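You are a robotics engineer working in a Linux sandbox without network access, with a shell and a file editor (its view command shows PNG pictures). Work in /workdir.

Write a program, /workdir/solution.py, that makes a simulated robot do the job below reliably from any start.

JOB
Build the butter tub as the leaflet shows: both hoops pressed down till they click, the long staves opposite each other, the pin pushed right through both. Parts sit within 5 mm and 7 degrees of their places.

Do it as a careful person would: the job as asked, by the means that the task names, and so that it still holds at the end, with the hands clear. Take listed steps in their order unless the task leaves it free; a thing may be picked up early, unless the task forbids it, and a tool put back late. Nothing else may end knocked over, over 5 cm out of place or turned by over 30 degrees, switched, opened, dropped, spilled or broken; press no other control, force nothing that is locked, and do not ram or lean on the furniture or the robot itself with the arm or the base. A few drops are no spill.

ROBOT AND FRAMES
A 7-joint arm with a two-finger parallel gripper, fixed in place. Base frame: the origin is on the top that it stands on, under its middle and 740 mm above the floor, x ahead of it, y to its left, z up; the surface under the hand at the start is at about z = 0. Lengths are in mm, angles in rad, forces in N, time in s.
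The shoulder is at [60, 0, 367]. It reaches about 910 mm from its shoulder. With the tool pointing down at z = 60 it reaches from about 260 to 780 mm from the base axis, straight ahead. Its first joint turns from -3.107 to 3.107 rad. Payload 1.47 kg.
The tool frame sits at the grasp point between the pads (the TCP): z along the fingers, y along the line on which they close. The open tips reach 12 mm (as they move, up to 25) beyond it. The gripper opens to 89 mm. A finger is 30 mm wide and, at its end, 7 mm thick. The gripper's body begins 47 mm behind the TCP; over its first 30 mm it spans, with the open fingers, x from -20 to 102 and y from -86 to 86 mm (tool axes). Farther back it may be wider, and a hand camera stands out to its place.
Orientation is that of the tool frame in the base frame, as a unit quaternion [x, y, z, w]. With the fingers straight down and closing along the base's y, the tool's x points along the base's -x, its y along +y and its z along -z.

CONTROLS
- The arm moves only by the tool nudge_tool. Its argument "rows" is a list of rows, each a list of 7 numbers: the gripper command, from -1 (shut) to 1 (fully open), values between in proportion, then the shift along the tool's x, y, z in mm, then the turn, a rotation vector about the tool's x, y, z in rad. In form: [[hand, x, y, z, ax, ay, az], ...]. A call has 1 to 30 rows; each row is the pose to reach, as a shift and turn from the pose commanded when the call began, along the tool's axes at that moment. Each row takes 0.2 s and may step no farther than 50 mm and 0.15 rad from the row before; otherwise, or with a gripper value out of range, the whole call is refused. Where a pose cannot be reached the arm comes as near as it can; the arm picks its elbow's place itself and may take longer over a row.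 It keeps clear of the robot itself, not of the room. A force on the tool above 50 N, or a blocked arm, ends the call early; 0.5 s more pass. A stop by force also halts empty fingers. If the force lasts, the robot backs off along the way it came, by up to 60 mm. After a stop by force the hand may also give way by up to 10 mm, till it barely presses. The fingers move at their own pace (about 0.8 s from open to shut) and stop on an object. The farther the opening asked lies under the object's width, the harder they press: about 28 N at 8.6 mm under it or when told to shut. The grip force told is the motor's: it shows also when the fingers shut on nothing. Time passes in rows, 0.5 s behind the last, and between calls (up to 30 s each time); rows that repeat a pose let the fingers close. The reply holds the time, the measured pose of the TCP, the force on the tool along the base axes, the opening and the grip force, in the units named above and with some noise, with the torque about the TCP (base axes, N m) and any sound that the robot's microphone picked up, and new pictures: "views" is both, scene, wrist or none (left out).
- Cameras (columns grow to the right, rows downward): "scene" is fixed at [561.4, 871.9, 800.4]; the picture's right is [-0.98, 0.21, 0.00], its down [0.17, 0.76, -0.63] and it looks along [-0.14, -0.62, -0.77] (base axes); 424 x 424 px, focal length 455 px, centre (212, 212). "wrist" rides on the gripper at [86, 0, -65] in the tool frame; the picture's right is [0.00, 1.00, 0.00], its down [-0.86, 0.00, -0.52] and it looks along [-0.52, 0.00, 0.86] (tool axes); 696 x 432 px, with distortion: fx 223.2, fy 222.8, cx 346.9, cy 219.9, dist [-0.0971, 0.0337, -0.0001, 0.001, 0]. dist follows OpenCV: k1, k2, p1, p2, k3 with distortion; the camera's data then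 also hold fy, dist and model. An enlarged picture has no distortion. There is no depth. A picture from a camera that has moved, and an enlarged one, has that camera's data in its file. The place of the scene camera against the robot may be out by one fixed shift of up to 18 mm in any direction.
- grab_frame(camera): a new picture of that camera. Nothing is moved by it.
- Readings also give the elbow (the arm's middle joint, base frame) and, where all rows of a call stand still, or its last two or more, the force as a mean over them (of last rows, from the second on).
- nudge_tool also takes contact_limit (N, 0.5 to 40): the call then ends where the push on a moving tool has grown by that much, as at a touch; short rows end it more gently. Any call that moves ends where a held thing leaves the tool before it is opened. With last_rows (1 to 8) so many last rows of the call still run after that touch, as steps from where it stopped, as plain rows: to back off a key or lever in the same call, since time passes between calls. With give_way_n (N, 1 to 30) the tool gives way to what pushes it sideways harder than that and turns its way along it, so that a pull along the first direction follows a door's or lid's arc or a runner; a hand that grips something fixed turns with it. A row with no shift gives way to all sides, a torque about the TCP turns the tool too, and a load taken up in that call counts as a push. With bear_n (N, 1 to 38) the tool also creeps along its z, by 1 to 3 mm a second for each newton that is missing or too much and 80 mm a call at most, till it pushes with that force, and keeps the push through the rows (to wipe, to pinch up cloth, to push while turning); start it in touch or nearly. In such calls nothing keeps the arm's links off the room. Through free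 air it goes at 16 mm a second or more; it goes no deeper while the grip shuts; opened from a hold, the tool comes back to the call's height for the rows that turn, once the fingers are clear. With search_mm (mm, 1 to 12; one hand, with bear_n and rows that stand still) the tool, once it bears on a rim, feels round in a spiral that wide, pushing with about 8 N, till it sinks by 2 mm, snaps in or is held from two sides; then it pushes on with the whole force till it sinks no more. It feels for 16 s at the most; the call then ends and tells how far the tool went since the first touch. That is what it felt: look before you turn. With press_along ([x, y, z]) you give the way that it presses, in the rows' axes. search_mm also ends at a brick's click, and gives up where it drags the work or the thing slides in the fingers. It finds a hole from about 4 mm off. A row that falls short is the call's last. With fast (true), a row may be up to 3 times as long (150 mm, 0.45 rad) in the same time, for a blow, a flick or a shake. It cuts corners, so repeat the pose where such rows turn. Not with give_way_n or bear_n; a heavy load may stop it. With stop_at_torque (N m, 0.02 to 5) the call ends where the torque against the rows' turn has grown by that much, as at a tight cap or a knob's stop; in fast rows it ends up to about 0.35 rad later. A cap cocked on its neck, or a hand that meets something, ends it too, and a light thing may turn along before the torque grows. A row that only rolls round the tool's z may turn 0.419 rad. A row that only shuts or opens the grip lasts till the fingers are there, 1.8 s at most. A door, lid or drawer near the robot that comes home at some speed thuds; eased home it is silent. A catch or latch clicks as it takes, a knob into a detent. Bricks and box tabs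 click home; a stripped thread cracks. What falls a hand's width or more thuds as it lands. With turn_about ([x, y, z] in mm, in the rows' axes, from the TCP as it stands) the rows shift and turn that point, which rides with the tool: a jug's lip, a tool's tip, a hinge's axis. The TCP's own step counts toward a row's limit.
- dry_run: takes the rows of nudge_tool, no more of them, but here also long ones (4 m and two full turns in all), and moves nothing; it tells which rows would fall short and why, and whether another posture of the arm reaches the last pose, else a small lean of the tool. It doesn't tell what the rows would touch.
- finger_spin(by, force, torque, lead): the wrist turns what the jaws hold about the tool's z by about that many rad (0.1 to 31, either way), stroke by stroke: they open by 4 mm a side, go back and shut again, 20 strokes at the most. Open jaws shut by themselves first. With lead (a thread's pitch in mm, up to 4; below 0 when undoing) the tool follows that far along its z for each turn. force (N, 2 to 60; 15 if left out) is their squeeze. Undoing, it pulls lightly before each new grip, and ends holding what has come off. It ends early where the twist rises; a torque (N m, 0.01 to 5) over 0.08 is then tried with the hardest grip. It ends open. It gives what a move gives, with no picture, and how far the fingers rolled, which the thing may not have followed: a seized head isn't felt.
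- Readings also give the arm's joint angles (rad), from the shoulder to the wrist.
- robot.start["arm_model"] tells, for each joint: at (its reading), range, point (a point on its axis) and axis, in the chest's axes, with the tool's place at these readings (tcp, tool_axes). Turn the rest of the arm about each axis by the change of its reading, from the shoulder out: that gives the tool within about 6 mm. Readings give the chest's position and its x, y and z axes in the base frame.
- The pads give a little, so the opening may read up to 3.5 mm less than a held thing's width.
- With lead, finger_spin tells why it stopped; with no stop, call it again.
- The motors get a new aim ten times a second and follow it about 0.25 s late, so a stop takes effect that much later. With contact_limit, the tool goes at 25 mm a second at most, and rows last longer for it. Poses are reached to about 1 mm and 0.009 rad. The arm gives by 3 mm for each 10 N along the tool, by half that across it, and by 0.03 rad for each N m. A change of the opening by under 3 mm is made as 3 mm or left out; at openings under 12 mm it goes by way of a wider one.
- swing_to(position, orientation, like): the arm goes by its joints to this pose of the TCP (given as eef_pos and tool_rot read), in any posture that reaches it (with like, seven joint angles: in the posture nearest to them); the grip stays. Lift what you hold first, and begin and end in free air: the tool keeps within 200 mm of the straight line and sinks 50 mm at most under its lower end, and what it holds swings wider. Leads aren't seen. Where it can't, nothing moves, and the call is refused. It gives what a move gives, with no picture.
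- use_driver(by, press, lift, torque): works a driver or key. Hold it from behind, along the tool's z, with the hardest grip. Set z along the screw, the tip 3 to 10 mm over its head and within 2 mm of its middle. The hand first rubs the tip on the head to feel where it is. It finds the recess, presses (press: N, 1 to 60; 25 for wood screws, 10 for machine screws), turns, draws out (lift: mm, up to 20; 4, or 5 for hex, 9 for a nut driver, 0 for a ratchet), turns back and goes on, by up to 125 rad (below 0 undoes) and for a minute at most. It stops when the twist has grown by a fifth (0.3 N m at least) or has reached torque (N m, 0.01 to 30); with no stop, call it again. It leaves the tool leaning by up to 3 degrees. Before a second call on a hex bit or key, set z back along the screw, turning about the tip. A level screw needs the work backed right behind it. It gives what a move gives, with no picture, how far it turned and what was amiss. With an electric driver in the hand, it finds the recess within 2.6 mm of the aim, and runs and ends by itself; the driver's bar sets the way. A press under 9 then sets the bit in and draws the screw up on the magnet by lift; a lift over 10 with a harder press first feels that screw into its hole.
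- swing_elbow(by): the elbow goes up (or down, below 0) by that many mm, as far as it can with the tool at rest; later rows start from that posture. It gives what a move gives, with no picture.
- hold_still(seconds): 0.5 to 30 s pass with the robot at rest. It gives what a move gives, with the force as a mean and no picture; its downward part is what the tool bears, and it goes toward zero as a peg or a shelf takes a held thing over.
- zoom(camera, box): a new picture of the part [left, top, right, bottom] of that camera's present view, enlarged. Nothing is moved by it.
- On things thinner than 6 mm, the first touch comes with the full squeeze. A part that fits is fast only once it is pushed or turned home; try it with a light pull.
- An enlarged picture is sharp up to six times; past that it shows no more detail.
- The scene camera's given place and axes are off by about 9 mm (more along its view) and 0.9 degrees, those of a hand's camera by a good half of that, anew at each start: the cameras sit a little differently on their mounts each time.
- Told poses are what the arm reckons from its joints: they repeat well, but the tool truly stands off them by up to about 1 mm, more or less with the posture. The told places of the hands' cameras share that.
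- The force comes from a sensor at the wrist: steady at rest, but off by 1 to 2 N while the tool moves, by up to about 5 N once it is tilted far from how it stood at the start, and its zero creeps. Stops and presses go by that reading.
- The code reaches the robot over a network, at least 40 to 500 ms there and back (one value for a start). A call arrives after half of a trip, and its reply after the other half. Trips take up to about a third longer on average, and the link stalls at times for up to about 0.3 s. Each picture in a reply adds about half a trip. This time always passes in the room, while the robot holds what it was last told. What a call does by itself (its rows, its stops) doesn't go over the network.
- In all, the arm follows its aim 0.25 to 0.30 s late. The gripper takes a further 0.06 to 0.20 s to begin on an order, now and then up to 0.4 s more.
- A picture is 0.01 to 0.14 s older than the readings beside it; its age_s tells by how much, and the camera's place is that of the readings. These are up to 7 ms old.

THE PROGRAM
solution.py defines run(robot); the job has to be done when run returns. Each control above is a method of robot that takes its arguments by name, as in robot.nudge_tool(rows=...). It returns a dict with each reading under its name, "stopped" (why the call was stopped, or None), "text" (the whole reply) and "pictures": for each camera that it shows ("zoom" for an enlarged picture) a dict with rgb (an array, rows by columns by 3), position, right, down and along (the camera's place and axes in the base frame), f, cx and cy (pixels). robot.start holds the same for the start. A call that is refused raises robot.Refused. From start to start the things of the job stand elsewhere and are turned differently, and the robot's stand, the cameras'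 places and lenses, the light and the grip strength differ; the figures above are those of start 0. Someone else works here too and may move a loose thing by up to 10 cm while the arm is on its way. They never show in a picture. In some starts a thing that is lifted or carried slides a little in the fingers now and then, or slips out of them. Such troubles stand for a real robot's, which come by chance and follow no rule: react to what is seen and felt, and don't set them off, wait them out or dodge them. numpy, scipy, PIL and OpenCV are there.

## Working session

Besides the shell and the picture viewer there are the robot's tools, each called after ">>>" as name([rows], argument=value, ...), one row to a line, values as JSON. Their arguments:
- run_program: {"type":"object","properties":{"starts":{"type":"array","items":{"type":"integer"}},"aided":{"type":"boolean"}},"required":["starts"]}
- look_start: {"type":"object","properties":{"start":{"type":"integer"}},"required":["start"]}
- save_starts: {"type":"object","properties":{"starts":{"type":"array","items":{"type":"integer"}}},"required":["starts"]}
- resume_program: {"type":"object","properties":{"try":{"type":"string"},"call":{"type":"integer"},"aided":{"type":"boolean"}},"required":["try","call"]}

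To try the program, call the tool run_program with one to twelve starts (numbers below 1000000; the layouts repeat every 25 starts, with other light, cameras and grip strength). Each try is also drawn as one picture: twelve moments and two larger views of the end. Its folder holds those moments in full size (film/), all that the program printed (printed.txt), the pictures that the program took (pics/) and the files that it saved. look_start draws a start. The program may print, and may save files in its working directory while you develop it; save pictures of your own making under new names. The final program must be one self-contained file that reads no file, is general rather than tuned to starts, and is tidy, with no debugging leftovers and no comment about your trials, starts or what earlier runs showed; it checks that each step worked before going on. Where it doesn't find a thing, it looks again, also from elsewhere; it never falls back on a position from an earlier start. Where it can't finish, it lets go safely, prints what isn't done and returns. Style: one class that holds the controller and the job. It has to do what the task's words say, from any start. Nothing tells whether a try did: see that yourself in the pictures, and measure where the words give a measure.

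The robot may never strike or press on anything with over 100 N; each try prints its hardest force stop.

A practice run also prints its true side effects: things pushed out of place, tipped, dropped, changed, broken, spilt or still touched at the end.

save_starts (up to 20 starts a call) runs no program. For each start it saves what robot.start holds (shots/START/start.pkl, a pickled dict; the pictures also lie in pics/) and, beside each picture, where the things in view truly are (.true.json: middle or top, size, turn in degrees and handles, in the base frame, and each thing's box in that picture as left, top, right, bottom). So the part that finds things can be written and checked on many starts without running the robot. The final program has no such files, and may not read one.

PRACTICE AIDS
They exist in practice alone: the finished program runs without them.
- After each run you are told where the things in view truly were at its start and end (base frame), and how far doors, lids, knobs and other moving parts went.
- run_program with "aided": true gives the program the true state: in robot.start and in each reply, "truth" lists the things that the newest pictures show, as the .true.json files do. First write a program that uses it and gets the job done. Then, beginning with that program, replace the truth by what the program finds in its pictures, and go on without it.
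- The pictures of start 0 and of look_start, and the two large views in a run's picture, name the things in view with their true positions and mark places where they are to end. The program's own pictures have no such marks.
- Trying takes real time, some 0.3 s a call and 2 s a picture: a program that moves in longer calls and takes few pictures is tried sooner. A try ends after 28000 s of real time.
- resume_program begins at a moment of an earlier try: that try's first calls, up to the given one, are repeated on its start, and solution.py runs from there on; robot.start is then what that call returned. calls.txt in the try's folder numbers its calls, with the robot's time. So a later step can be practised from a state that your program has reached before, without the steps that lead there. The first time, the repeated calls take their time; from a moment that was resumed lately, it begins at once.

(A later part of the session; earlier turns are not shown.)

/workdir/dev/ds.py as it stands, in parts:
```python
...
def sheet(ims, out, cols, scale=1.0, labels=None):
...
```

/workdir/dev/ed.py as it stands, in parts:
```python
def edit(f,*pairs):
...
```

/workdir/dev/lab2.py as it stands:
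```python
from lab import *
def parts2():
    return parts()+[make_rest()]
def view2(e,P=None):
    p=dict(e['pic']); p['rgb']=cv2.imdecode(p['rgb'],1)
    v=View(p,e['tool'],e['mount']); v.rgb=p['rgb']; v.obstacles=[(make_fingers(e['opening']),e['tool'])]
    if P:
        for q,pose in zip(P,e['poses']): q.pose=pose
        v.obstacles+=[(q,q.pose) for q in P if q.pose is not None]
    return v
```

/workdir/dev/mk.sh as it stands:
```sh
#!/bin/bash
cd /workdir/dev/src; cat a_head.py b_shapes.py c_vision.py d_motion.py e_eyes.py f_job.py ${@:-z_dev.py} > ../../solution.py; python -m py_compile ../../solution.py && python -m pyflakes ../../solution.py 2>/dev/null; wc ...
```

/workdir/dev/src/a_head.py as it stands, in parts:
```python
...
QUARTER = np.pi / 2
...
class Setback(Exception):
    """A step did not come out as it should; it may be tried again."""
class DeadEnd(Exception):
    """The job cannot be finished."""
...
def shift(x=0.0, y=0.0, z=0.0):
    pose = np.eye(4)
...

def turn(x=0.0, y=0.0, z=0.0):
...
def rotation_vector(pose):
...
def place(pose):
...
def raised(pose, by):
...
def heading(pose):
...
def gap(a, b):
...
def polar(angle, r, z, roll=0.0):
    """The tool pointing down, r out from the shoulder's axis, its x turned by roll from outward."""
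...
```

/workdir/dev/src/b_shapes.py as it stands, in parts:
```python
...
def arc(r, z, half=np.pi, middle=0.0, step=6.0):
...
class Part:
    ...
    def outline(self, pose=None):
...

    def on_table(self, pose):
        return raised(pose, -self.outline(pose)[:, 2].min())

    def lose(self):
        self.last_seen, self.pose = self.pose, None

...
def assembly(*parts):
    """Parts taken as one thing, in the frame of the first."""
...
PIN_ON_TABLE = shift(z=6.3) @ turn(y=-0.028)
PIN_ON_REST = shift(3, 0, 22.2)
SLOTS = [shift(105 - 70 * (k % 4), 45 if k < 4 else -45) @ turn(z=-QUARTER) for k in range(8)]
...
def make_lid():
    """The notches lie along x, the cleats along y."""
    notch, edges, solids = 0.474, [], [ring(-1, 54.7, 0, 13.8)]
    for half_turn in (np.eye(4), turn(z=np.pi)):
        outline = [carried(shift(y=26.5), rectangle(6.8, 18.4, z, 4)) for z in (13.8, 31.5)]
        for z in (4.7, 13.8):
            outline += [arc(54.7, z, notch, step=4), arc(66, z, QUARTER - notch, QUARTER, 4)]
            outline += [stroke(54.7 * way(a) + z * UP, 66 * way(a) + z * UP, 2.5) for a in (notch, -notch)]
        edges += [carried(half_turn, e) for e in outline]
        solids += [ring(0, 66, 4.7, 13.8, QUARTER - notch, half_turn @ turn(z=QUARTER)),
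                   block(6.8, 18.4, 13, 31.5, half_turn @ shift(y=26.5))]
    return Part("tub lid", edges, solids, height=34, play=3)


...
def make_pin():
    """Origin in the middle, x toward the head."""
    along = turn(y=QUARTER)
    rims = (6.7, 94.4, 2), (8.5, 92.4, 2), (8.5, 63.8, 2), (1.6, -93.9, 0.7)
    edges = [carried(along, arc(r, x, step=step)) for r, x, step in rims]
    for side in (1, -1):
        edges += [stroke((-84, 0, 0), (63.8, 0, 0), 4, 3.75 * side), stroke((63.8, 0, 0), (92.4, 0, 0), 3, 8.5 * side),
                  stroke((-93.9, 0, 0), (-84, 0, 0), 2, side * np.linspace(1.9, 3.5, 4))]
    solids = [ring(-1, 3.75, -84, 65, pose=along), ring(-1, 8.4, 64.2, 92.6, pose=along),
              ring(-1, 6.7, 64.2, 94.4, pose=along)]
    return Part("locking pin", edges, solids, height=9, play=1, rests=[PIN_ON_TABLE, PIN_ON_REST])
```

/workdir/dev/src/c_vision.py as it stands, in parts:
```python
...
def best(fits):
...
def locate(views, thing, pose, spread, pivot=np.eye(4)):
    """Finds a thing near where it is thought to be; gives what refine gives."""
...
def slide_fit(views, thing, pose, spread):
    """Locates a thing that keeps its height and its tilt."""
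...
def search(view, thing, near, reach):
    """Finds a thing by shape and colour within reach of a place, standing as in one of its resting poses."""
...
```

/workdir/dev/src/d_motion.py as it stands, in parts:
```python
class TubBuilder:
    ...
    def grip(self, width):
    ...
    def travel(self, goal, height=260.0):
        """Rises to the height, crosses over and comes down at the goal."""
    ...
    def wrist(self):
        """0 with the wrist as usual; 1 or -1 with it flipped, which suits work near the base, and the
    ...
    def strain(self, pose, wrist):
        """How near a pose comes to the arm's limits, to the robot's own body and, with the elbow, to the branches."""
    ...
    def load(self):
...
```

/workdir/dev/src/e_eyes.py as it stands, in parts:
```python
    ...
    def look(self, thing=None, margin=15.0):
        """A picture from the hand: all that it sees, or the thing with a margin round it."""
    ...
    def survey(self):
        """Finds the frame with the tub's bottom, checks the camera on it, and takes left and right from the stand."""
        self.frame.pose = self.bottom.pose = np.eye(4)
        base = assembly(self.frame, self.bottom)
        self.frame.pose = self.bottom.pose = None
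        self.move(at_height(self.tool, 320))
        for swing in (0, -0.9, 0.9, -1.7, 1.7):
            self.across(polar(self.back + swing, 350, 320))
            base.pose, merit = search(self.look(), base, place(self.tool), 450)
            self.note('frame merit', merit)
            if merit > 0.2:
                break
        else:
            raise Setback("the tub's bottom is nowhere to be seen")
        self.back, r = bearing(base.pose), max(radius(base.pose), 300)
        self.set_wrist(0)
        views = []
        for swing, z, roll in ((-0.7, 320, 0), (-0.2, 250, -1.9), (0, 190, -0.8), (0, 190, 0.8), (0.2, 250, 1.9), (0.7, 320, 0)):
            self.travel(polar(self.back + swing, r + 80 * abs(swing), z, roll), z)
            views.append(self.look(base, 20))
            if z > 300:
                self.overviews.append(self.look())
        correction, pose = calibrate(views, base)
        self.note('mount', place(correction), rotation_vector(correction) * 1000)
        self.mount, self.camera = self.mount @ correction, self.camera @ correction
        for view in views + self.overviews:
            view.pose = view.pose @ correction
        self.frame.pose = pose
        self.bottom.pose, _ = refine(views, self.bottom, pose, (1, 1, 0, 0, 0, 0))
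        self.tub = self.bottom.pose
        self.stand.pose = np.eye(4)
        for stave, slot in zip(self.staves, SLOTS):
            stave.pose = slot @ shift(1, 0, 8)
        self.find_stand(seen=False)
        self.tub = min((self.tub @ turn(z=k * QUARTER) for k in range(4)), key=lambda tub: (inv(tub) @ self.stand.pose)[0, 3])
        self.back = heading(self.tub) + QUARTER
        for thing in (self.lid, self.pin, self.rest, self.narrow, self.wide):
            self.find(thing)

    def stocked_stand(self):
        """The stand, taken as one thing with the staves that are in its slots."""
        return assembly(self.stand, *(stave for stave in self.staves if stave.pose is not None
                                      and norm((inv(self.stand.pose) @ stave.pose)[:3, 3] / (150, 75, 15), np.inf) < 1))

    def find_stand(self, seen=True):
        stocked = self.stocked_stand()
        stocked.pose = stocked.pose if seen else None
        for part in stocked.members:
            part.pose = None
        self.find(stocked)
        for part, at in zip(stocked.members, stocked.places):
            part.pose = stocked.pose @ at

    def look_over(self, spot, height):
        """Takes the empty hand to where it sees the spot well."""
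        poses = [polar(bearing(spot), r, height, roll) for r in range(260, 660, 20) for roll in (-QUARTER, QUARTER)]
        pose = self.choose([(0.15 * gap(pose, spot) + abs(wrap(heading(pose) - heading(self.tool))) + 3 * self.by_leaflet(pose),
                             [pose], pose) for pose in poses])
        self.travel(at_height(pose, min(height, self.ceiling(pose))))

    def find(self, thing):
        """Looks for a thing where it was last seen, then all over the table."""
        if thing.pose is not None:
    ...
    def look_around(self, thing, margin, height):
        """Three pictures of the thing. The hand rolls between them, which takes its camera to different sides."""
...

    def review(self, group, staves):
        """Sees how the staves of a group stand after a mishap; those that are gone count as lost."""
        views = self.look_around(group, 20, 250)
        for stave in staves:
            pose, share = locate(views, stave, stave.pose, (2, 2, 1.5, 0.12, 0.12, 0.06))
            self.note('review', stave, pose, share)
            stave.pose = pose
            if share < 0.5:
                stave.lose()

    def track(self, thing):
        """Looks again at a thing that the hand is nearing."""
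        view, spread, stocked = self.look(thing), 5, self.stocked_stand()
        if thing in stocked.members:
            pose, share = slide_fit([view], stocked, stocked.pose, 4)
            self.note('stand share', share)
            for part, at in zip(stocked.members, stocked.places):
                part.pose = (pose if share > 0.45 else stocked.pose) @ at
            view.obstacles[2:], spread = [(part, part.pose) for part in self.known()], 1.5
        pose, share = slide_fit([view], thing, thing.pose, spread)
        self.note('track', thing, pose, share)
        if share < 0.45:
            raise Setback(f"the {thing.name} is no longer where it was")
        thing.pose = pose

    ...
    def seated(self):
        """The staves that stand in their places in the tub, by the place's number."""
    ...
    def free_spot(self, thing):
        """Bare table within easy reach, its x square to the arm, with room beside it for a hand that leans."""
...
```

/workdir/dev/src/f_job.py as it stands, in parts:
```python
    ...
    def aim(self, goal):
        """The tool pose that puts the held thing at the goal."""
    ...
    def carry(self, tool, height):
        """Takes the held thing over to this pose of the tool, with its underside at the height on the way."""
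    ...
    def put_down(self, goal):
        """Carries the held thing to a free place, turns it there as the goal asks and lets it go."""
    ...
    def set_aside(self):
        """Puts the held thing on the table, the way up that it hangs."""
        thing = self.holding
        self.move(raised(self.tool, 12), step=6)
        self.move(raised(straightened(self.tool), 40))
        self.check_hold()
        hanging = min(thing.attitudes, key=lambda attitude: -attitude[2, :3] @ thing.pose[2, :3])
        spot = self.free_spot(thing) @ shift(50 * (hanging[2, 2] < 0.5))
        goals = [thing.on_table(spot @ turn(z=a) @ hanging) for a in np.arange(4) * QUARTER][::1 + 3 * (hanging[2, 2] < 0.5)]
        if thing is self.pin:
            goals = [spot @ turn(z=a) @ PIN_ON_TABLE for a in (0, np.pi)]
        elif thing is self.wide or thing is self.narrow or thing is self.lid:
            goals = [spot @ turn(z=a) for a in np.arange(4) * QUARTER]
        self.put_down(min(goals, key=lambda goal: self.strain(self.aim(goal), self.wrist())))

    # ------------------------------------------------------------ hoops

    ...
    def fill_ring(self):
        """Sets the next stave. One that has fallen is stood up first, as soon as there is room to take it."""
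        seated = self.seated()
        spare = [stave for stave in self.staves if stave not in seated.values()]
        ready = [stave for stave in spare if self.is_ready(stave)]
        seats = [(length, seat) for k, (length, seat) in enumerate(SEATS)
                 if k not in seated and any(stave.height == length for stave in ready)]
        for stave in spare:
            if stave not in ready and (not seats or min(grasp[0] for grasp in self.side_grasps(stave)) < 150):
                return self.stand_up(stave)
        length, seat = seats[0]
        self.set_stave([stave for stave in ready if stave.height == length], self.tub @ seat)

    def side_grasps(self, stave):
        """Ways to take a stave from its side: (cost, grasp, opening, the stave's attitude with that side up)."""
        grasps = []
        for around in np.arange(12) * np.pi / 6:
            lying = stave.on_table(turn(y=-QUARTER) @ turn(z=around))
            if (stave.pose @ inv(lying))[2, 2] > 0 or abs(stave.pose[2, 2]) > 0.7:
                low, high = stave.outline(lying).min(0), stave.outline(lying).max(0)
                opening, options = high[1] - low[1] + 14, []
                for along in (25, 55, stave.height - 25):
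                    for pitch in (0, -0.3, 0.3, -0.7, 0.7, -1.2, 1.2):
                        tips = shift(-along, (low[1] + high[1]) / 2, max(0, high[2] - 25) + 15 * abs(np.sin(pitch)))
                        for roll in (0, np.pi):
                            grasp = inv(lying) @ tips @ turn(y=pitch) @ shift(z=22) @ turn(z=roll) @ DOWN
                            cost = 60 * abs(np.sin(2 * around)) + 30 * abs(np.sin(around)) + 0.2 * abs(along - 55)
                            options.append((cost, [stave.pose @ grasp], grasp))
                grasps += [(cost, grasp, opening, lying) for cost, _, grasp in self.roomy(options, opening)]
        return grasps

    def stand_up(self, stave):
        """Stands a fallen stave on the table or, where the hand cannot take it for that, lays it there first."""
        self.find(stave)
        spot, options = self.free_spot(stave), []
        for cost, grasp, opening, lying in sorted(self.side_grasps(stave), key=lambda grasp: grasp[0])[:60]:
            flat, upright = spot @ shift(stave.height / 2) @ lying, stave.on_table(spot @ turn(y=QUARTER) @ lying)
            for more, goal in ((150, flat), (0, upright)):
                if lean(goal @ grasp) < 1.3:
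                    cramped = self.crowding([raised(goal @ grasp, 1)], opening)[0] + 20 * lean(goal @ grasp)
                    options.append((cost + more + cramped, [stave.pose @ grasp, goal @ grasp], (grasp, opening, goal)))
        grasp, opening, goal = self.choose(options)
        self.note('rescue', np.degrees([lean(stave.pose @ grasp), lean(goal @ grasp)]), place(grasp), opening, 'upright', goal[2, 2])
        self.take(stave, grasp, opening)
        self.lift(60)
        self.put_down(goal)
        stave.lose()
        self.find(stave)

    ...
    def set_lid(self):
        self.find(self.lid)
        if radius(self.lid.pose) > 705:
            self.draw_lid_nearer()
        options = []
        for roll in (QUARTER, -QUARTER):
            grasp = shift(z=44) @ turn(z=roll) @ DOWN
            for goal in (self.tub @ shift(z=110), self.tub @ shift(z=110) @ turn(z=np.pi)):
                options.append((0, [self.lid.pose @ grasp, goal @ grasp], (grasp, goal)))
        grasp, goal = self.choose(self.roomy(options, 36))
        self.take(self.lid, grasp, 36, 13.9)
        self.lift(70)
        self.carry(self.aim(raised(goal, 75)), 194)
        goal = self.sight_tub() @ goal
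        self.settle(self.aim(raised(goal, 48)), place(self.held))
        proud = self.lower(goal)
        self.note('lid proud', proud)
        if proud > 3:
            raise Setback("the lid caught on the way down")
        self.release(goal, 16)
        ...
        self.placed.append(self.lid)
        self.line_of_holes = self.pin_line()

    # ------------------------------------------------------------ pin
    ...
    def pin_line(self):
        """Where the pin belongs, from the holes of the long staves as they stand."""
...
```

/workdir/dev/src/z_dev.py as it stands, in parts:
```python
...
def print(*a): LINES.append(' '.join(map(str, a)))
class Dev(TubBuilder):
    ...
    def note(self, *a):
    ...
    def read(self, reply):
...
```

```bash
        self.inspect(self.pin, (3, 3, 0, 0, 0, 0.03))

    def fetch_pin(self, along, *plan):
        """Takes the pin for the plan, by way of a better place if it fell or no one posture suits both ends."""
        self.find(self.pin)
        if self.pin.last_seen is not None or self.easiest(self.pin_options([along], *plan))[0] > 70:
            self.park_pin()
            self.find(self.pin)
        return self.take_pin(self.pin_options([along], *plan))

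    def pin_line(self):
        """Where the pin belongs, from the holes of the long staves as they stand."""
        ears = sorted((stave for stave in self.staves if stave.height == 138), key=lambda ear: (inv(self.tub) @ ear.pose)[0, 3])
        view, holes = self.look(assembly(self.lid, *ears)), []
        for ear in ears:
            pose, share = locate([view], ear, ear.pose, (1, 2, 0, 0.005, 0.005, 0.02))
            self.note('ear', ear, pose, share)
            holes.append(at_height(pose if share > 0.4 else ear.pose, 16) @ shift(z=HOLE_HEIGHT))
        left, right = map(place, holes)
        return shift(*(left + right) / 2) @ turn(z=np.arctan2(*(right - left)[1::-1])) @ shift(0.5)

    def set_pin(self):
        goal = self.fetch_pin(82, [self.line_of_holes], (0, 175))
        self.carry(self.aim(goal @ shift(178)), 182)
        if self.slid:
            raise Setback("the pin has slid too far to be aimed")
        tip = apply(self.held, np.array([-94.5, 0, 0]))
        self.settle(self.aim(goal @ shift(166)), tip)
        for out in (135, 50, 0):
            if self.touch(self.aim(goal @ shift(out)), 4):
                break
        short = (inv(goal) @ self.pin.pose)[0, 3]
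        self.note('pin short', short, self.reply['wrist_force'])
        if short > 4:
            self.move(self.aim(goal @ shift(178)), step=10)
            raise Setback("the pin caught on the way in")
        self.release(goal, 14)
        self.inspect(self.pin)
        self.placed.append(self.pin)

    # ------------------------------------------------------------ the job

    def recover(self):
        """Empties the hand, gets clear and sees how things stand now."""
        if self.holding:
            self.set_aside()
        else:
            self.grip(max(self.opening + 12 * (self.hand < -0.99), 20))
            self.withdraw(50)
        self.move(at_height(self.tool, max(self.tool[2, 3], min(220, self.ceiling(self.tool)))))
        self.grip(89)
        if len(self.stocked_stand().members) > 1:
            self.review(self.stocked_stand(), self.stocked_stand().members[1:])
        if self.seated() and self.narrow not in self.clicked:
            self.review(assembly(self.bottom, *self.seated().values()), self.seated().values())
        for thing in sorted(self.parts, key=lambda part: -part.high[2]):
            if thing.pose is None or thing in self.staves and thing not in (*self.seated().values(), *self.stocked_stand().members):
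                self.find(thing)

    def steps_left(self):
        """What is still to be done, in the leaflet's order."""
        pin_in_way = self.pin.pose is not None and norm((self.pin.outline() - place(self.tub))[:, :2], axis=1).min() < 100
        steps = [("set the wide hoop", self.wide not in self.placed, lambda: self.set_hoop(self.wide)),
                 ("press the wide hoop home", self.wide not in self.clicked, self.click_wide),
                 ("take the pin off the wide hoop", pin_in_way and self.narrow not in self.placed, self.park_pin),
                 ("set the staves", len(self.seated()) < 8 and self.narrow not in self.placed, self.fill_ring),
                 ("set the narrow hoop", self.narrow not in self.placed, lambda: self.set_hoop(self.narrow)),
                 ("press the narrow hoop home", self.narrow not in self.clicked, self.click_narrow),
                 ("take the pin off the narrow hoop", pin_in_way and self.lid not in self.placed, self.park_pin),
                 ("set the lid", self.lid not in self.placed, self.set_lid),
                 ("push the pin through", self.pin not in self.placed, self.set_pin)]
        return [(words, step) for words, open_, step in steps if open_]

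    def build(self):
        self.survey()
        setbacks = 0
        for _ in range(60):
            if not self.steps_left():
                return
            try:
                if setbacks:
                    self.recover()
                self.steps_left()[0][1]()
                setbacks = 0
            except (Setback, self.robot.Refused) as setback:
                print(setback)
                setbacks += 1
                if setbacks > 5:
                    break
        raise DeadEnd("too many tries went wrong")
E
cat > e3.py <<'E'
from ed import edit
edit('z_dev.py',
('    def recover(self):','    def set_wrist','''    def recover(self):
        print('RECOVER at', (inv(self.tub) @ self.tool)[:3, 3]); super().recover()
'''),
("            thing, pose = a[1:3]; d = inv(thing.pose) @ pose\n","            thing, pose = a[1:3]; d = inv(thing.pose if thing.pose is not None else self.tub) @ pose\n"),
("except Setback as e:","except (Setback, DeadEnd) as e:"),
("key=lambda t: norm((t['centre'] - place(pose))[:2]))","key=lambda t: norm((t['centre'] - apply(pose, (thing.low + thing.high) / 2))[:2]))"))
E
python e3.py; ./mk.sh
```

```text
1542 ../../solution.py
```

```bash
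cd /workdir/dev; grep -h "guess stave stand" ../runs/05*/log.txt | awk '{print $NF}' | tr '\n' ' '; echo; grep -h "inspect narrow" ../runs/05*/log.txt | sed 's/.*\] \(0\.[0-9]*\) err.*/\1/' | tr '\n' ' '; echo;  grep -h "inspect tub lid" ../runs/05*/log.txt | sed 's/.*\] \(0\.[0-9]*\) err.*/\1/' | tr '\n' ' '; echo; grep -h "inspect wide" ../runs/05*/log.txt | sed 's/.*\] \(0\.[0-9]*\) err.*/\1/' | tr '\n' ' '
cat > e4.py <<'E'
from ed import edit
edit('b_shapes.py',
('notch, edges, solids = 0.474, [], [ring','notch, edges, solids = 0.474, [arc(9, 0)], [ring'),
('rests=[PIN_ON_TABLE, PIN_ON_REST])','rests=[PIN_ON_TABLE, PIN_ON_REST],\n                attitudes=[PIN_ON_TABLE])'),
('''    def on_table(self, pose):
        return raised(pose, -self.outline(pose)[:, 2].min())
''','''    def on_table(self, attitude):
        """The pose in which it lies in this attitude, its middle over the origin."""
        low, high = self.outline(attitude).min(0), self.outline(attitude).max(0)
        return shift(*-(low + high)[:2] / 2, -low[2]) @ attitude
'''))
edit('e_eyes.py',
('''            base.pose, merit = search(self.look(), base, place(self.tool), 450)''','''            self.overviews = [self.look()]
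            base.pose, merit = search(self.overviews[0], base, place(self.tool), 450)'''),
('        self.tub = self.bottom.pose\n','    def stocked_stand','''        self.stand.pose = np.eye(4)
        for stave, slot in zip(self.staves, SLOTS):
            stave.pose = slot @ shift(1, 0, 8)
        stocked = self.stocked_stand()
        for swing in (0, 0.7, -0.7, 1.3, -1.3, None):
            guess, merit = best(search(view, stocked, place(view.pose), 450) for view in self.overviews[-3:])
            self.note('guess stand', merit)
            if merit > 0.22 or swing is None:
                break
            self.travel(polar(self.back + swing, 330, 320, -QUARTER), 320)
            self.overviews.append(self.look())
        if guess is None:
            raise DeadEnd("the stave stand is nowhere to be seen")
        self.take_sides(guess)
        self.find_stand(guess)
        self.take_sides(self.stand.pose)
        for thing in (self.lid, self.pin, self.rest, self.narrow, self.wide):
            self.find(thing)

    def take_sides(self, stand):
        """Turns the tub's frame so that the stand is on its left."""
        self.tub = min((self.bottom.pose @ turn(z=k * QUARTER) for k in range(4)), key=lambda tub: (inv(tub) @ stand)[0, 3])
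        self.back = heading(self.tub) + QUARTER

'''),
('    def find_stand(self','    def look_over','''    def find_stand(self, guess):
        stocked = self.stocked_stand()
        stocked.pose, stocked.last_seen = None, guess
        self.find(stocked)
        stocked.put(stocked.pose)

'''),
('    def review(self','    def track(','''    def review(self, group):
        """Sees how the staves of a group stand after a mishap; tells whether the group is there at all."""
        views = self.look_around(group, 20, 250)
        if slide_fit(views, group, group.pose, 2)[1] < 0.3:
            return False
        for stave in group.members[1:]:
            pose, share = locate(views, stave, stave.pose, (2, 2, 1.5, 0.12, 0.12, 0.06))
            self.note('review', stave, pose, share)
            if share > 0.5:
                stave.pose = pose
            else:
                stave.lose()
        return True

'''),
('''            for part, at in zip(stocked.members, stocked.places):
                part.pose = (pose if share > 0.45 else stocked.pose) @ at
''','''            stocked.put(pose if share > 0.45 else stocked.pose)
'''),
('raise Setback("the tub\'s bottom is nowhere','raise DeadEnd("the tub\'s bottom is nowhere'))
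edit('b_shapes.py',('''    def lose(self):''','''    def put(self, pose):
        """Moves an assembly's members along with it."""
        for part, at in zip(self.members, self.places):
            part.pose = pose @ at

    def lose(self):'''))
edit('f_job.py',
('        hanging = min(thing.attitudes','    # ------------------------------------------------------------ hoops','''        hanging = max(thing.attitudes, key=lambda attitude: attitude[2, :3] @ thing.pose[2, :3])
        spot = self.free_spot(thing)
        goals = [spot @ turn(z=a) @ thing.on_table(hanging) for a in (0, np.pi)]
        self.put_down(min(goals, key=lambda goal: self.strain(self.aim(goal), self.wrist())))

'''),
('''            if stave not in ready and (not seats or min(grasp[0] for grasp in self.side_grasps(stave)) < 150):
                return self.stand_up(stave)
''','''            if stave not in ready:
                on_tub = gap(stave.pose @ shift(z=stave.height / 2), self.tub) < 130
                if on_tub or not seats or min(grasp[0] for grasp in self.side_grasps(stave)) < 45:
                    return self.stand_up(stave)
'''),
('''                low, high = stave.outline(lying).min(0), stave.outline(lying).max(0)
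                opening, options = high[1] - low[1] + 14, []
''','''                end, side, top = stave.outline(lying).max(0)
                opening, options = 2 * side + 14, []
'''),
('shift(-along, (low[1] + high[1]) / 2, max(0, high[2] - 25)','shift(end - along, 0, max(0, top - 25)'),
('''            flat, upright = spot @ shift(stave.height / 2) @ lying, stave.on_table(spot @ turn(y=QUARTER) @ lying)
            for more, goal in ((150, flat), (0, upright)):
''','''            for more, goal in ((150, spot @ lying), (0, spot @ stave.on_table(turn(y=QUARTER) @ lying))):
'''),
('''        self.line_of_holes = self.pin_line()
''',''),
('''        view, holes = self.look(assembly''','''        if gap(self.tool, self.tub) > 90:
            self.look_over(self.tub, 240)
        view, holes = self.look(assembly'''),
('[self.line_of_holes]','[self.pin_line()]'),
('        if len(self.stocked_stand().members) > 1:','    def steps_left','''        stocked = self.stocked_stand()
        if len(stocked.members) > 1 and not self.review(stocked):
            self.find_stand(stocked.pose)
        if self.seated() and self.narrow not in self.placed:
            self.review(assembly(self.bottom, *self.seated().values()))
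        settled = [*self.seated().values(), *self.stocked_stand().members]
        for thing in sorted(self.parts, key=lambda part: -part.high[2]):
            if thing.pose is None or thing in self.staves and thing not in settled and self.narrow not in self.placed:
                self.find(thing)
        for thing in [thing for thing in self.placed if thing not in self.clicked]:
            was = thing.pose
            self.placed.remove(thing)
            self.find(thing)
            if norm(place(thing.pose) - place(was)) < 5 and thing.pose[2, 2] > 0.996:
                self.placed.append(thing)

'''))
E
python e4.py; ./mk.sh
```

```text
0.31 0.4 0.33 0.36 0.31 0.4 0.31 0.38 0.35 0.32 0.42 0.36 0.32 0.4 0.35 0.32 0.38 0.25 0.3 0.33 0.29 0.39 0.36 0.36 0.26 0.3 0.37 0.18 
0.83 0.82 0.86 0.85 0.86 0.83 0.84 0.8 0.84 0.86 
0.76 0.78 0.79 0.78 0.78 0.77 0.75 0.75 0.8 0.8 
0.84 0.85 0.86 0.86 0.86 0.85 0.85 0.85 0.84 0.87 0.86 0.85 0.87 0.84 0.85 0.86 0.84 0.85 0.85 0.86 0.86 0.84 0.86 1571 ../../solution.py
```

```bash
cd /workdir/dev; cat > src/y_drop.py <<'E'

class Dropper(Dev):
    """Test only: lets go in mid-carry."""
    armed = None; takes = 0; PLAN = None
    def take(self, thing, *a):
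        super().take(thing, *a); self.z0 = self.tool[2, 3]
        if self.takes == 0: self.rng = np.random.default_rng(int(abs(self.tool[0, 3]) * 10) + int(self.lens['f'] * 100)); self.plan = self.PLAN(); print('PLAN', self.plan)
        self.armed = int(self.rng.integers(2, 24 if thing is not self.pin else 14)) if self.takes in self.plan else None
        self.takes += 1
    def send(self, poses, **options):
        if self.holding and self.armed is not None and not options and self.tool[2, 3] > self.z0 + 20:
            if self.armed < len(poses):
                k, self.armed = self.armed, None; thing = self.holding
                steps = [inv(self.tool) @ p for p in poses[:k + 2]][:30]
                rows = [[self.hand if i < k else (self.opening + 16) / 44.4 - 1, *map(float, place(s)), *map(float, rotation_vector(s))] for i, s in enumerate(steps)]
                self.read(self.robot.nudge_tool(rows=rows)); self.holding = None; self.grip(0)
                print('INJECT', thing.name, (inv(self.tub) @ thing.pose)[:3, 3]); thing.lose()
                raise Setback(f'the {thing.name} slipped out')
            self.armed -= len(poses)
        return super().send(poses, **options)
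E
cat > src/z_staves.py <<'E'
class Staves(Dropper):
    def PLAN(self): return [int(self.rng.integers(1, 3)), int(self.rng.integers(4, 7)), int(self.rng.integers(8, 11))]
    def click_wide(self): self.clicked.append(self.wide)
    def steps_left(self): return [s for s in super().steps_left() if 'wide' in s[0] or 'staves' in s[0]]
Dev = Staves
E
cat > src/z_all.py <<'E'
class All(Dropper):
    def PLAN(self): return sorted(int(k) for k in self.rng.choice(19, 3, replace=False))
Dev = All
E
cat > sum.sh <<'E'
#!/bin/bash
for d in /workdir/runs/$1_start*; do echo "== $(basename $d)"; grep -E 'EVENT|Refused|first|pin short |drag|^the|^too|FAIL|DONE|CRASH|INJECT|rescue|out of|left the|blocked|BAD' $d/log.txt | sed 's/  */ /g; s/ d \[.*\] \[.*\] 0/ 0/; s/; the commanded.*//' | cut -c1-${2:-110} | tr '\n' '|'; echo; done
E
./mk.sh z_dev.py y_drop.py z_staves.py
```

```text
1596 ../../solution.py
```

>>> run_program(starts=[301,309,324], aided=true)

```text
start 301: the program ran to its end; ended at 566 s after 280 calls; force stops 0; side effects: bt stave0 is still touched; picture: runs/056_start301/film.png
truly, at the start (base frame, mm): long stave middle [397.0, 580.0, 77.0], turned -86.0 degrees; short stave middle [308.0, 573.0, 58.0], turned -86.0 degrees; short stave middle [312.0, 504.0, 58.0], turned -86.0 degrees; short stave middle [317.0, 434.0, 58.0], turned -86.0 degrees; long stave middle [411.0, 370.0, 77.0], turned -86.0 degrees; short stave middle [322.0, 364.0, 58.0], turned -86.0 degrees; short stave middle [402.0, 510.0, 58.0], turned -86.0 degrees; short stave middle [407.0, 440.0, 58.0], turned -86.0 degrees; tub lid middle [168.0, 701.0, 17.0], turned -1.0 degrees; locking pin middle [405.0, -37.0, 22.0], turned -77.0 degrees; wide hoop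 middle [272.0, 54.0, 14.0], turned -85.0 degrees; narrow hoop middle [205.0, -139.0, 10.0], turned -61.0 degrees; tub bottom middle [270.0, 230.0, 15.0], turned -90.0 degrees; tub leaflet middle [565.0, 291.0, 133.0], turned -92.0 degrees; stave stand middle [359.0, 472.0, 11.0], turned -86.0 degrees
truly, at the end (base frame, mm): long stave middle [201.0, 300.0, 234.0], turned -130.0 degrees; short stave middle [308.0, 573.0, 58.0], turned -86.0 degrees; short stave middle [312.0, 504.0, 58.0], turned -86.0 degrees; short stave middle [317.0, 434.0, 58.0], turned -86.0 degrees; long stave middle [271.0, 186.0, 84.0], turned 0.0 degrees; short stave middle [322.0, 364.0, 58.0], turned -86.0 degrees; short stave middle [402.0, 510.0, 58.0], turned -86.0 degrees; short stave middle [407.0, 440.0, 58.0], turned -86.0 degrees; tub lid middle [168.0, 701.0, 17.0], turned -1.0 degrees; locking pin middle [405.0, -37.0, 22.0], turned -77.0 degrees; wide hoop middle [271.0, 229.0, 27.0], turned -53.0 degrees; narrow hoop middle [205.0, -139.0, 10.0], turned -61.0 degrees; tub bottom middle [271.0, 230.0, 15.0], turned -90.0 degrees; stave stand middle [359.0, 472.0, 11.0], turned -86.0 degrees; tub leaflet middle [565.0, 291.0, 133.0], turned -92.0 degrees
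['FAILED too many tries went wrong']

start 309: the program ran to its end; ended at 381 s after 192 calls; force stops 0; side effects: none; picture: runs/056_start309/film.png
truly, at the start (base frame, mm): long stave middle [436.0, 203.0, 77.0], turned -105.0 degrees; short stave middle [349.0, 226.0, 58.0], turned -105.0 degrees; short stave middle [331.0, 158.0, 58.0], turned -105.0 degrees; short stave middle [313.0, 91.0, 58.0], turned -105.0 degrees; long stave middle [381.0, 0.0, 77.0], turned -105.0 degrees; short stave middle [294.0, 23.0, 58.0], turned -105.0 degrees; short stave middle [418.0, 135.0, 58.0], turned -105.0 degrees; short stave middle [400.0, 67.0, 58.0], turned -105.0 degrees; tub lid middle [142.0, 386.0, 17.0], turned -10.0 degrees; locking pin middle [485.0, -459.0, 7.0], turned 112.0 degrees; wide hoop middle [200.0, -365.0, 14.0], turned -102.0 degrees; narrow hoop middle [217.0, -562.0, 10.0], turned -87.0 degrees; juniper billet middle [590.0, 350.0, 20.0], turned -87.0 degrees; stave stand middle [365.0, 113.0, 11.0], turned -105.0 degrees
truly, at the end (base frame, mm): long stave middle [269.0, -391.0, 69.0], turned 118.0 degrees; short stave middle [349.0, 226.0, 58.0], turned -105.0 degrees; short stave middle [331.0, 158.0, 58.0], turned -105.0 degrees; short stave middle [313.0, 91.0, 58.0], turned -105.0 degrees; long stave middle [381.0, 0.0, 77.0], turned -105.0 degrees; short stave middle [294.0, 23.0, 58.0], turned -105.0 degrees; short stave middle [418.0, 135.0, 58.0], turned -105.0 degrees; short stave middle [400.0, 67.0, 58.0], turned -105.0 degrees; tub lid middle [142.0, 386.0, 17.0], turned -10.0 degrees; locking pin middle [485.0, -459.0, 7.0], turned 112.0 degrees; wide hoop middle [270.0, -170.0, 27.0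], turned -72.0 degrees; narrow hoop middle [217.0, -562.0, 10.0], turned -87.0 degrees; pin rest middle [390.0, -390.0, 12.0], turned -90.0 degrees; tub bottom middle [270.0, -170.0, 15.0], turned -90.0 degrees; juniper billet middle [590.0, -550.0, 28.0], turned -92.0 degrees
['FAILED too many tries went wrong']

start 324: the program ran to its end; ended at 61 s after 30 calls; force stops 1, the hardest at 50 N; side effects: none; picture: runs/056_start324/film.png
truly, at the start (base frame, mm): long stave middle [273.0, 99.0, 77.0], turned -53.0 degrees; short stave middle [201.0, 44.0, 58.0], turned -53.0 degrees; short stave middle [244.0, -11.0, 58.0], turned -53.0 degrees; short stave middle [286.0, -67.0, 58.0], turned -53.0 degrees; long stave middle [400.0, -69.0, 77.0], turned -53.0 degrees; short stave middle [328.0, -123.0, 58.0], turned -53.0 degrees; short stave middle [315.0, 43.0, 58.0], turned -53.0 degrees; short stave middle [358.0, -13.0, 58.0], turned -53.0 degrees; tub lid middle [157.0, 241.0, 17.0], turned 92.0 degrees; locking pin middle [828.0, -210.0, 7.0], turned -40.0 degrees; wide hoop middle [577.0, -339.0, 14.0], turned -48.0 degrees; narrow hoop middle [706.0, -473.0, 10.0], turned -70.0 degrees; tub bottom middle [523.0, -141.0, 15.0], turned -45.0 degrees; stave stand middle [300.0, -12.0, 11.0], turned -53.0 degrees; tub leaflet middle [626.0, 124.0, 133.0], turned -50.0 degrees; pin rest middle [764.0, -212.0, 12.0], turned -45.0 degrees
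truly, at the end (base frame, mm): long stave middle [273.0, 99.0, 77.0], turned -53.0 degrees; short stave middle [201.0, 44.0, 58.0], turned -53.0 degrees; short stave middle [244.0, -11.0, 58.0], turned -53.0 degrees; short stave middle [286.0, -67.0, 58.0], turned -53.0 degrees; long stave middle [400.0, -69.0, 77.0], turned -53.0 degrees; short stave middle [328.0, -123.0, 58.0], turned -53.0 degrees; short stave middle [315.0, 43.0, 58.0], turned -53.0 degrees; short stave middle [358.0, -13.0, 58.0], turned -53.0 degrees; tub lid middle [157.0, 241.0, 17.0], turned 92.0 degrees; locking pin middle [828.0, -210.0, 7.0], turned -40.0 degrees; wide hoop middle [577.0, -339.0, 14.0], turned -48.0 degrees; narrow hoop middle [706.0, -473.0, 10.0], turned -70.0 degrees; juniper billet middle [382.0, 453.0, 20.0], turned -42.0 degrees; tub leaflet middle [626.0, 124.0, 133.0], turned -50.0 degrees
['FAILED the arm did not get where it should']
```

```bash
cd /workdir/runs; cut -c1-200 056_start324/log.txt | grep -v TRUTH; echo; grep -v -E "choose|TRUTH|stand share" 056_start309/log.txt | cut -c1-160 | sed 's/  */ /g' | head -90
```

```text
  [0 t6] frame merit 0.49
  wrist 0 [-0.4 -0.3  0.   2.3  0.   1.1  1.6]
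  [8 t38] mount [-6.3 -3.  -1.7] [-4.6 -2.   3.2]
  [8 t38] guess stand 0.41
  [8 t38] choose 10.09 0
  [9 t48] search stave stand 0.36
  [9 t48] choose 34.86 1
   !! stopped: the arm was blocked; the commanded pose is now the measured one [440.5 394.7 408.8] [-0.3 -0.2  1.3  2.2  1.7 -0.3  0. ] 88.7
   !! stopped in row 3: the force on the tool passed its limit at 50 N (the readings are from after the stop); the commanded pose is now the measured one [440.4 374.7 401.5] [-0.1 -0.1  1.1  2.1  2.1 
FAILED the arm did not get where it should

 [0 t6] frame merit 0.24
 wrist 0 [-0.8 -0.3 0.1 2.3 0. 1.1 1.6]
 [8 t43] mount [ 2.9 3.7 -1. ] [ 4.6 -6.7 -6.4]
 [8 t43] guess stand 0.4
 [9 t54] search stave stand 0.44
 [12 t64] confirm stave stand [0.24, 0.64]
 [12 t64] guess tub lid 0.6
 [13 t74] search tub lid 0.67
 [16 t84] confirm tub lid [0.72]
 [16 t84] guess locking pin 0.55
 [17 t104] search locking pin 0.55
 [20 t114] confirm locking pin [0.68, 0.31]
 [20 t114] guess pin rest 0.67
 [21 t126] search pin rest 0.69
 [24 t136] confirm pin rest [0.79]
 [24 t136] guess narrow hoop 0.69
 [25 t148] search narrow hoop 0.71
 [28 t158] confirm narrow hoop [0.82]
 [28 t158] guess wide hoop 0.64
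 [29 t171] search wide hoop 0.68
 [32 t180] confirm wide hoop [0.82]
 [33 t180] still wide hoop d [0. 0.1 0. ] [0. 0. 0.] 0.81 err [-0.9 0.4 -0. ] tilt 0/0
 [34 t190] track wide hoop d [-0.6 0.3 0. ] [0. 0. 0.] 0.75 err [-1.4 0.6 -0. ] tilt 0/0
 [35 t192] track wide hoop d [0.3 0.4 0. ] [0. 0. 0.] 0.73 err [-1.1 1. -0. ] tilt 0/0
PLAN [1, 5, 8]
 [36 t203] hold wide hoop d [-0.8 1.3 0.3] [ 0.2 -0. -0.3] 0.78 0.78 0.79 err [-1.2 0.9 0.9] tilt 0/0
 [37 t210] hold wide hoop d [-0.1 0.1 0. ] [ 0.1 -0.1 -0. ] 0.84 0.84 0.84 err [-1. -0.3 0.3] tilt 0/1
 [38 t210] tub [ 0.2 -0.2] 0.74
 [38 t214] hoop proud 0.37
 [39 t217] inspect wide hoop d [-0.4 0.4 0.2] [ 0.1 0.2 -0. ] 0.85 err [-1.1 0.5 0.6] tilt 0/0
 [40 t226] track long stave d [-0. -0.1 0. ] [0. 0. 0.1] 0.83 err [ 0.6 0.2 -0. ] tilt 0/0
 [41 t230] track long stave d [-0. -0.2 0. ] [ 0. 0. -0.] 0.79 err [ 0.7 -0.2 -0. ] tilt 0/0
 [42 t239] hold long stave d [0.6 0.1 0.3] [0.1 0.2 0.2] 0.7 0.7 0.71 err [ 0.8 -0.4 0.1] tilt 0/0
 !! heard: thud [ 269.1 -239. 309.3] [-0.9 -0.5 0.1 2.6 0. 1.1 -0.9] 26.4
INJECT long stave [ 72. -0.6 185. ]
the long stave slipped out
RECOVER at [ 69.3 0.1 309.4]
 [45 t266] review long stave d [-0.7 0.6 0.2] [-0. 0.1 -0.2] 0.61 err [-0.1 0.4 0.2] tilt 0/0
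 [45 t266] review short stave d [-1.1 0.1 0.8] [-0.3 0.3 -0.3] 0.52 err [ 0.5 -0.2 0.8] tilt 0/0
 [45 t266] review short stave d [-0.8 0.5 0.1] [-0. 0.1 -0.2] 0.58 err [0.4 0.3 0.1] tilt 0/0
 [45 t266] review short stave d [0.6 1. 0. ] [ 0.1 -0.5 0.2] 0.62 err [0.7 0.2 0. ] tilt 1/0
 [45 t266] review short stave d [-0.6 0.6 0.1] [-0. 0. -0.1] 0.55 err [0.6 0.6 0.1] tilt 0/0
 [45 t266] review short stave d [-0.3 0.5 0.3] [-0. -0.2 -0.4] 0.65 err [ 0.6 -0.1 0.3] tilt 0/0
 [45 t266] review short stave d [ 1.2 -0.5 0.3] [-0.6 -1.1 0. ] 0.65 err [ 1.1 -0.4 0.3] tilt 1/0
 [48 t283] hunt long stave 0.72
 [51 t299] closer long stave 0.71
 [51 t299] fallen long stave d [133.7 -48.3 18.1] [ 112.2 30.5 -110.1] 0.71 err [-0.5 0.4 1.1] tilt 91/90
 [52 t299] still long stave d [-0. 0.3 -0.1] [0.2 0. 0. ] 0.84 err [-0.5 0.3 1. ] tilt 91/90
 [52 t299] spot [220. -0.] 0.9 442.29
 wrist -1 [ 1. 0.5 -1.4 1.8 -2.6 -1.3 -2.1]
 [52 t321] rescue [18.5 72.8] [-18.6 -0. 31.5] 64.42 upright 1.0
 [53 t331] track long stave d [ 0. -1. -0.8] [-0.4 -0. -0. ] 0.68 err [-0.5 -0.2 0.1] tilt 91/90
 [54 t334] track long stave d [ 0. -0.2 -0.1] [-0.1 -0. -0. ] 0.67 err [-0.5 -0.4 0.1] tilt 91/90
 [55 t344] hold long stave d [ 2. -0.9 0.2] [-0.4 -1.9 0.6] 0.77 0.68 0.77 err [-1.2 0.4 0.8] tilt 89/90
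EVENT slide long stave [-0.1 0.9 1.1] 2.0
 [56 t351] hold long stave d [ 0.2 -0. -0.1] [-0. 0.2 0.1] 0.79 0.79 0.79 err [-0.5 -0.6 0.1] tilt 71/72
 [57 t355] hold long stave d [0.4 0.1 0. ] [0.1 0. 0.1] 0.76 0.76 0.76 err [-1.1 -0.4 0.3] tilt 0/0
 !! stopped in row 5: the arm was blocked (hand on something outside); the commanded pose is now the measured one [ 251.2 -399.6 32.8] [-1.5 1.7 -0.2 0.8 
 !! out of reach, approached as far as the arm can: row 2 (row 2: joint 6 at its end (1 is at the shoulder); short by 33.0 mm and 0.0 rad) [ 219.4 -415.5 45
 !! out of reach, approached as far as the arm can: row 2 (row 2: joint 6 at its end (1 is at the shoulder); short by 7.0 mm and 0.0 rad) [ 214.1 -416.6 47.
the arm did not get where it should
RECOVER at [247. -55.2 47.8]
 !! out of reach, approached as far as the arm can: row 1 (row 1: joint 6 at its end (1 is at the shoulder); short by 17.0 mm and 0.0 rad) [ 207.6 -418.2 51
 !! out of reach, approached as far as the arm can: row 2 (row 2: joint 6 at its end (1 is at the shoulder); short by 8.0 mm and 0.0 rad) [ 201.8 -419.7 54.
the arm did not get where it should
RECOVER at [250.1 -67.5 54.2]
 !! out of reach, approached as far as the arm can: row 1 (row 1: joint 6 at its end (1 is at the shoulder); short by 17.0 mm and 0.0 rad) [ 195.1 -422.3 57
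 !! out of reach, approached as far as the arm can: row 2 (row 2: joint 6 at its end (1 is at the shoulder); short by 8.0 mm and 0.0 rad) [ 188.7 -423.3 61.
the arm did not get where it should
RECOVER at [253.7 -80.6 61.2]
 !! out of reach, approached as far as the arm can: row 1 (row 1: joint 5, 6 at its end (1 is at the shoulder); short by 20.0 mm and 0.0 rad) [ 185. -424.8 
 !! out of reach, approached as far as the arm can: row 1 (row 1: joint 5, 6 at its end (1 is at the shoulder); short by 5.0 mm and 0.0 rad) [ 182.7 -424.6 
the arm did not get where it should
RECOVER at [255. -86.6 64. ]
 !! out of reach, approached as far as the arm can: row 1 (row 1: joint 5, 6 at its end (1 is at the shoulder); short by 17.0 mm and 0.0 rad) [ 176.4 -426.4 
 !! out of reach, approached as far as the arm can: row 2 (row 2: joint 5, 6 at its end (1 is at the shoulder); short by 8.0 mm and 0.0 rad) [ 171.1 -427.1 
the arm did not get where it should
FAILED too many tries went wrong
```

```bash
cd /workdir/runs; grep -v -E "choose|TRUTH|stand share|review.*stave d.*err \[.?0" 056_start301/log.txt | cut -c1-160 | sed 's/  */ /g' | sed -n '/INJECT/,$p' | grep -v -E "review short" | head -70
```

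```text
INJECT long stave [-96.8 10.3 184.7]
the long stave slipped out
RECOVER at [-95.5 10.2 309. ]
 [61 t437] hunt long stave 0.69
 [64 t454] closer long stave 0.79
 [64 t454] fallen long stave d [-102.5 -2. 31.6] [ -69.3 106.2 -126.6] 0.79 err [-0.6 -0.4 0.1] tilt 90/90
 [65 t454] still long stave d [0. 0. 0.1] [ 0. -0. -0.] 0.83 err [-0.6 -0.4 0.2] tilt 90/90
 [65 t454] spot [440. 80.] 6.18 359.16
 [65 t454] rescue [17.4 72.8] [ 10.1 -21. 31.5] 46.17 upright 1.0
 [66 t476] track long stave d [-0.1 -0. 0.5] [-0.1 0.2 0. ] 0.74 err [-0.5 -0.3 0.7] tilt 90/90
 [67 t479] track long stave d [ 1. 0.6 -0.2] [ 0. -0. -0.] 0.77 err [0.4 0.3 0.5] tilt 90/90
the fingers met something on the way to the long stave
RECOVER at [-81.5 -29.2 61.1]
 [74 t521] still long stave d [ 0.1 0.1 -0. ] [ 0. -0. 0.] 0.77 err [ 0.9 0.5 -0.5] tilt 10/10
 [75 t529] still long stave d [-0.7 -0.5 0. ] [ 0.1 -0.1 -0. ] 0.81 err [-0.4 -0.2 0.5] tilt 90/90
 [76 t529] still long stave d [ 0.2 0.1 -0. ] [ 0. -0.1 -0. ] 0.81 err [-0.2 -0.1 0.5] tilt 90/90
 [76 t529] spot [440. 80.] 6.18 359.16
 [76 t529] rescue [32.1 72.8] [ 12.9 -7.2 119.5] 59.24 upright 1.0
 [77 t541] track long stave d [-0.2 -0.1 -0.4] [ 0. -0.1 -0. ] 0.84 err [-0.5 -0.3 0.1] tilt 90/90
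 [78 t543] track long stave d [-0. -0. 0.6] [-0. 0. 0.] 0.79 err [-0.5 -0.3 0.7] tilt 90/90
 [79 t553] hold long stave d [ 20.6 -19.8 -10. ] [-10.2 -11.2 26.6] 0.3 0.03 0.14 err [ -5. -7.3 -11.7] tilt 103/93 BAD
the long stave does not lie in the hand as it should
RECOVER at [ -41.1 -106.1 104.3]
 [80 t557] hold long stave d [ 69. -51. 3.] [-29.2 -30.3 24.4] 0.35 0.01 0.07 err [ 2.7 -20.9 -33.3] tilt 115/76 BAD
the long stave does not lie in the hand as it should
RECOVER at [ -41.4 -106.4 157. ]
 [81 t560] hold long stave d [ 47.4 -35.2 21.4] [-23.6 -21.8 30.3] 0.26 0.02 0.08 err [ 4.8 -22.7 1.1] tilt 104/75 BAD
the long stave does not lie in the hand as it should
RECOVER at [ -41.2 -106.2 208.1]
 [82 t564] hold long stave d [ 31.3 -28.8 18.7] [-17.6 -18.3 22.8] 0.25 0.01 0.05 err [ 0.6 -16.9 8. ] tilt 98/75 BAD
the long stave does not lie in the hand as it should
FAILED too many tries went wrong
```

```bash
cd /workdir/runs; grep -m3 '!!.*\(blocked\|reach\)' 056_start309/log.txt | cut -c1-300;  grep '!!' 056_start324/log.txt | cut -c150-330; cd ../dev; cat > t24.py <<'E'
from lab2 import *
ims=[]
for r,ns in (('056_start301',(62,67,78,79)),('056_start309',(50,54,56,57))):
    d=load(r)
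    for n in ns: ims.append(cv2.imdecode(d['log'][n]['pic']['rgb'],1))
for r,k in (('056_start301',11),('056_start309',11),('056_start324',11),('056_start324',10)): ims.append(cv2.imread(sorted(glob.glob(f'/workdir/runs/{r}/film/*'))[k])[:,:,::-1])
sheet(ims,'a.png',4,.6)
E
python t24.py
```

```text
   !! stopped in row 5: the arm was blocked (hand on something outside); the commanded pose is now the measured one [ 251.2 -399.6   32.8] [-1.5  1.7 -0.2  0.8 -2.  -1.6  0.5] 50.8
   !! out of reach, approached as far as the arm can: row 2 (row 2: joint 6 at its end (1 is at the shoulder); short by 33.0 mm and 0.0 rad) [ 219.4 -415.5   45.5] [-1.7  1.8  0.3  0.5 -2.5 -1.7  0.8] 65.2
   !! out of reach, approached as far as the arm can: row 2 (row 2: joint 6 at its end (1 is at the shoulder); short by 7.0 mm and 0.0 rad) [ 214.1 -416.6   47.8] [-1.7  1.8  0.3  0.5 -2.5 -1.7  0.8] 65.2

 one [440.4 374.7 401.5] [-0.1 -0.1  1.1  2.1  2.1 -0.4 -0.4] 88.7
```

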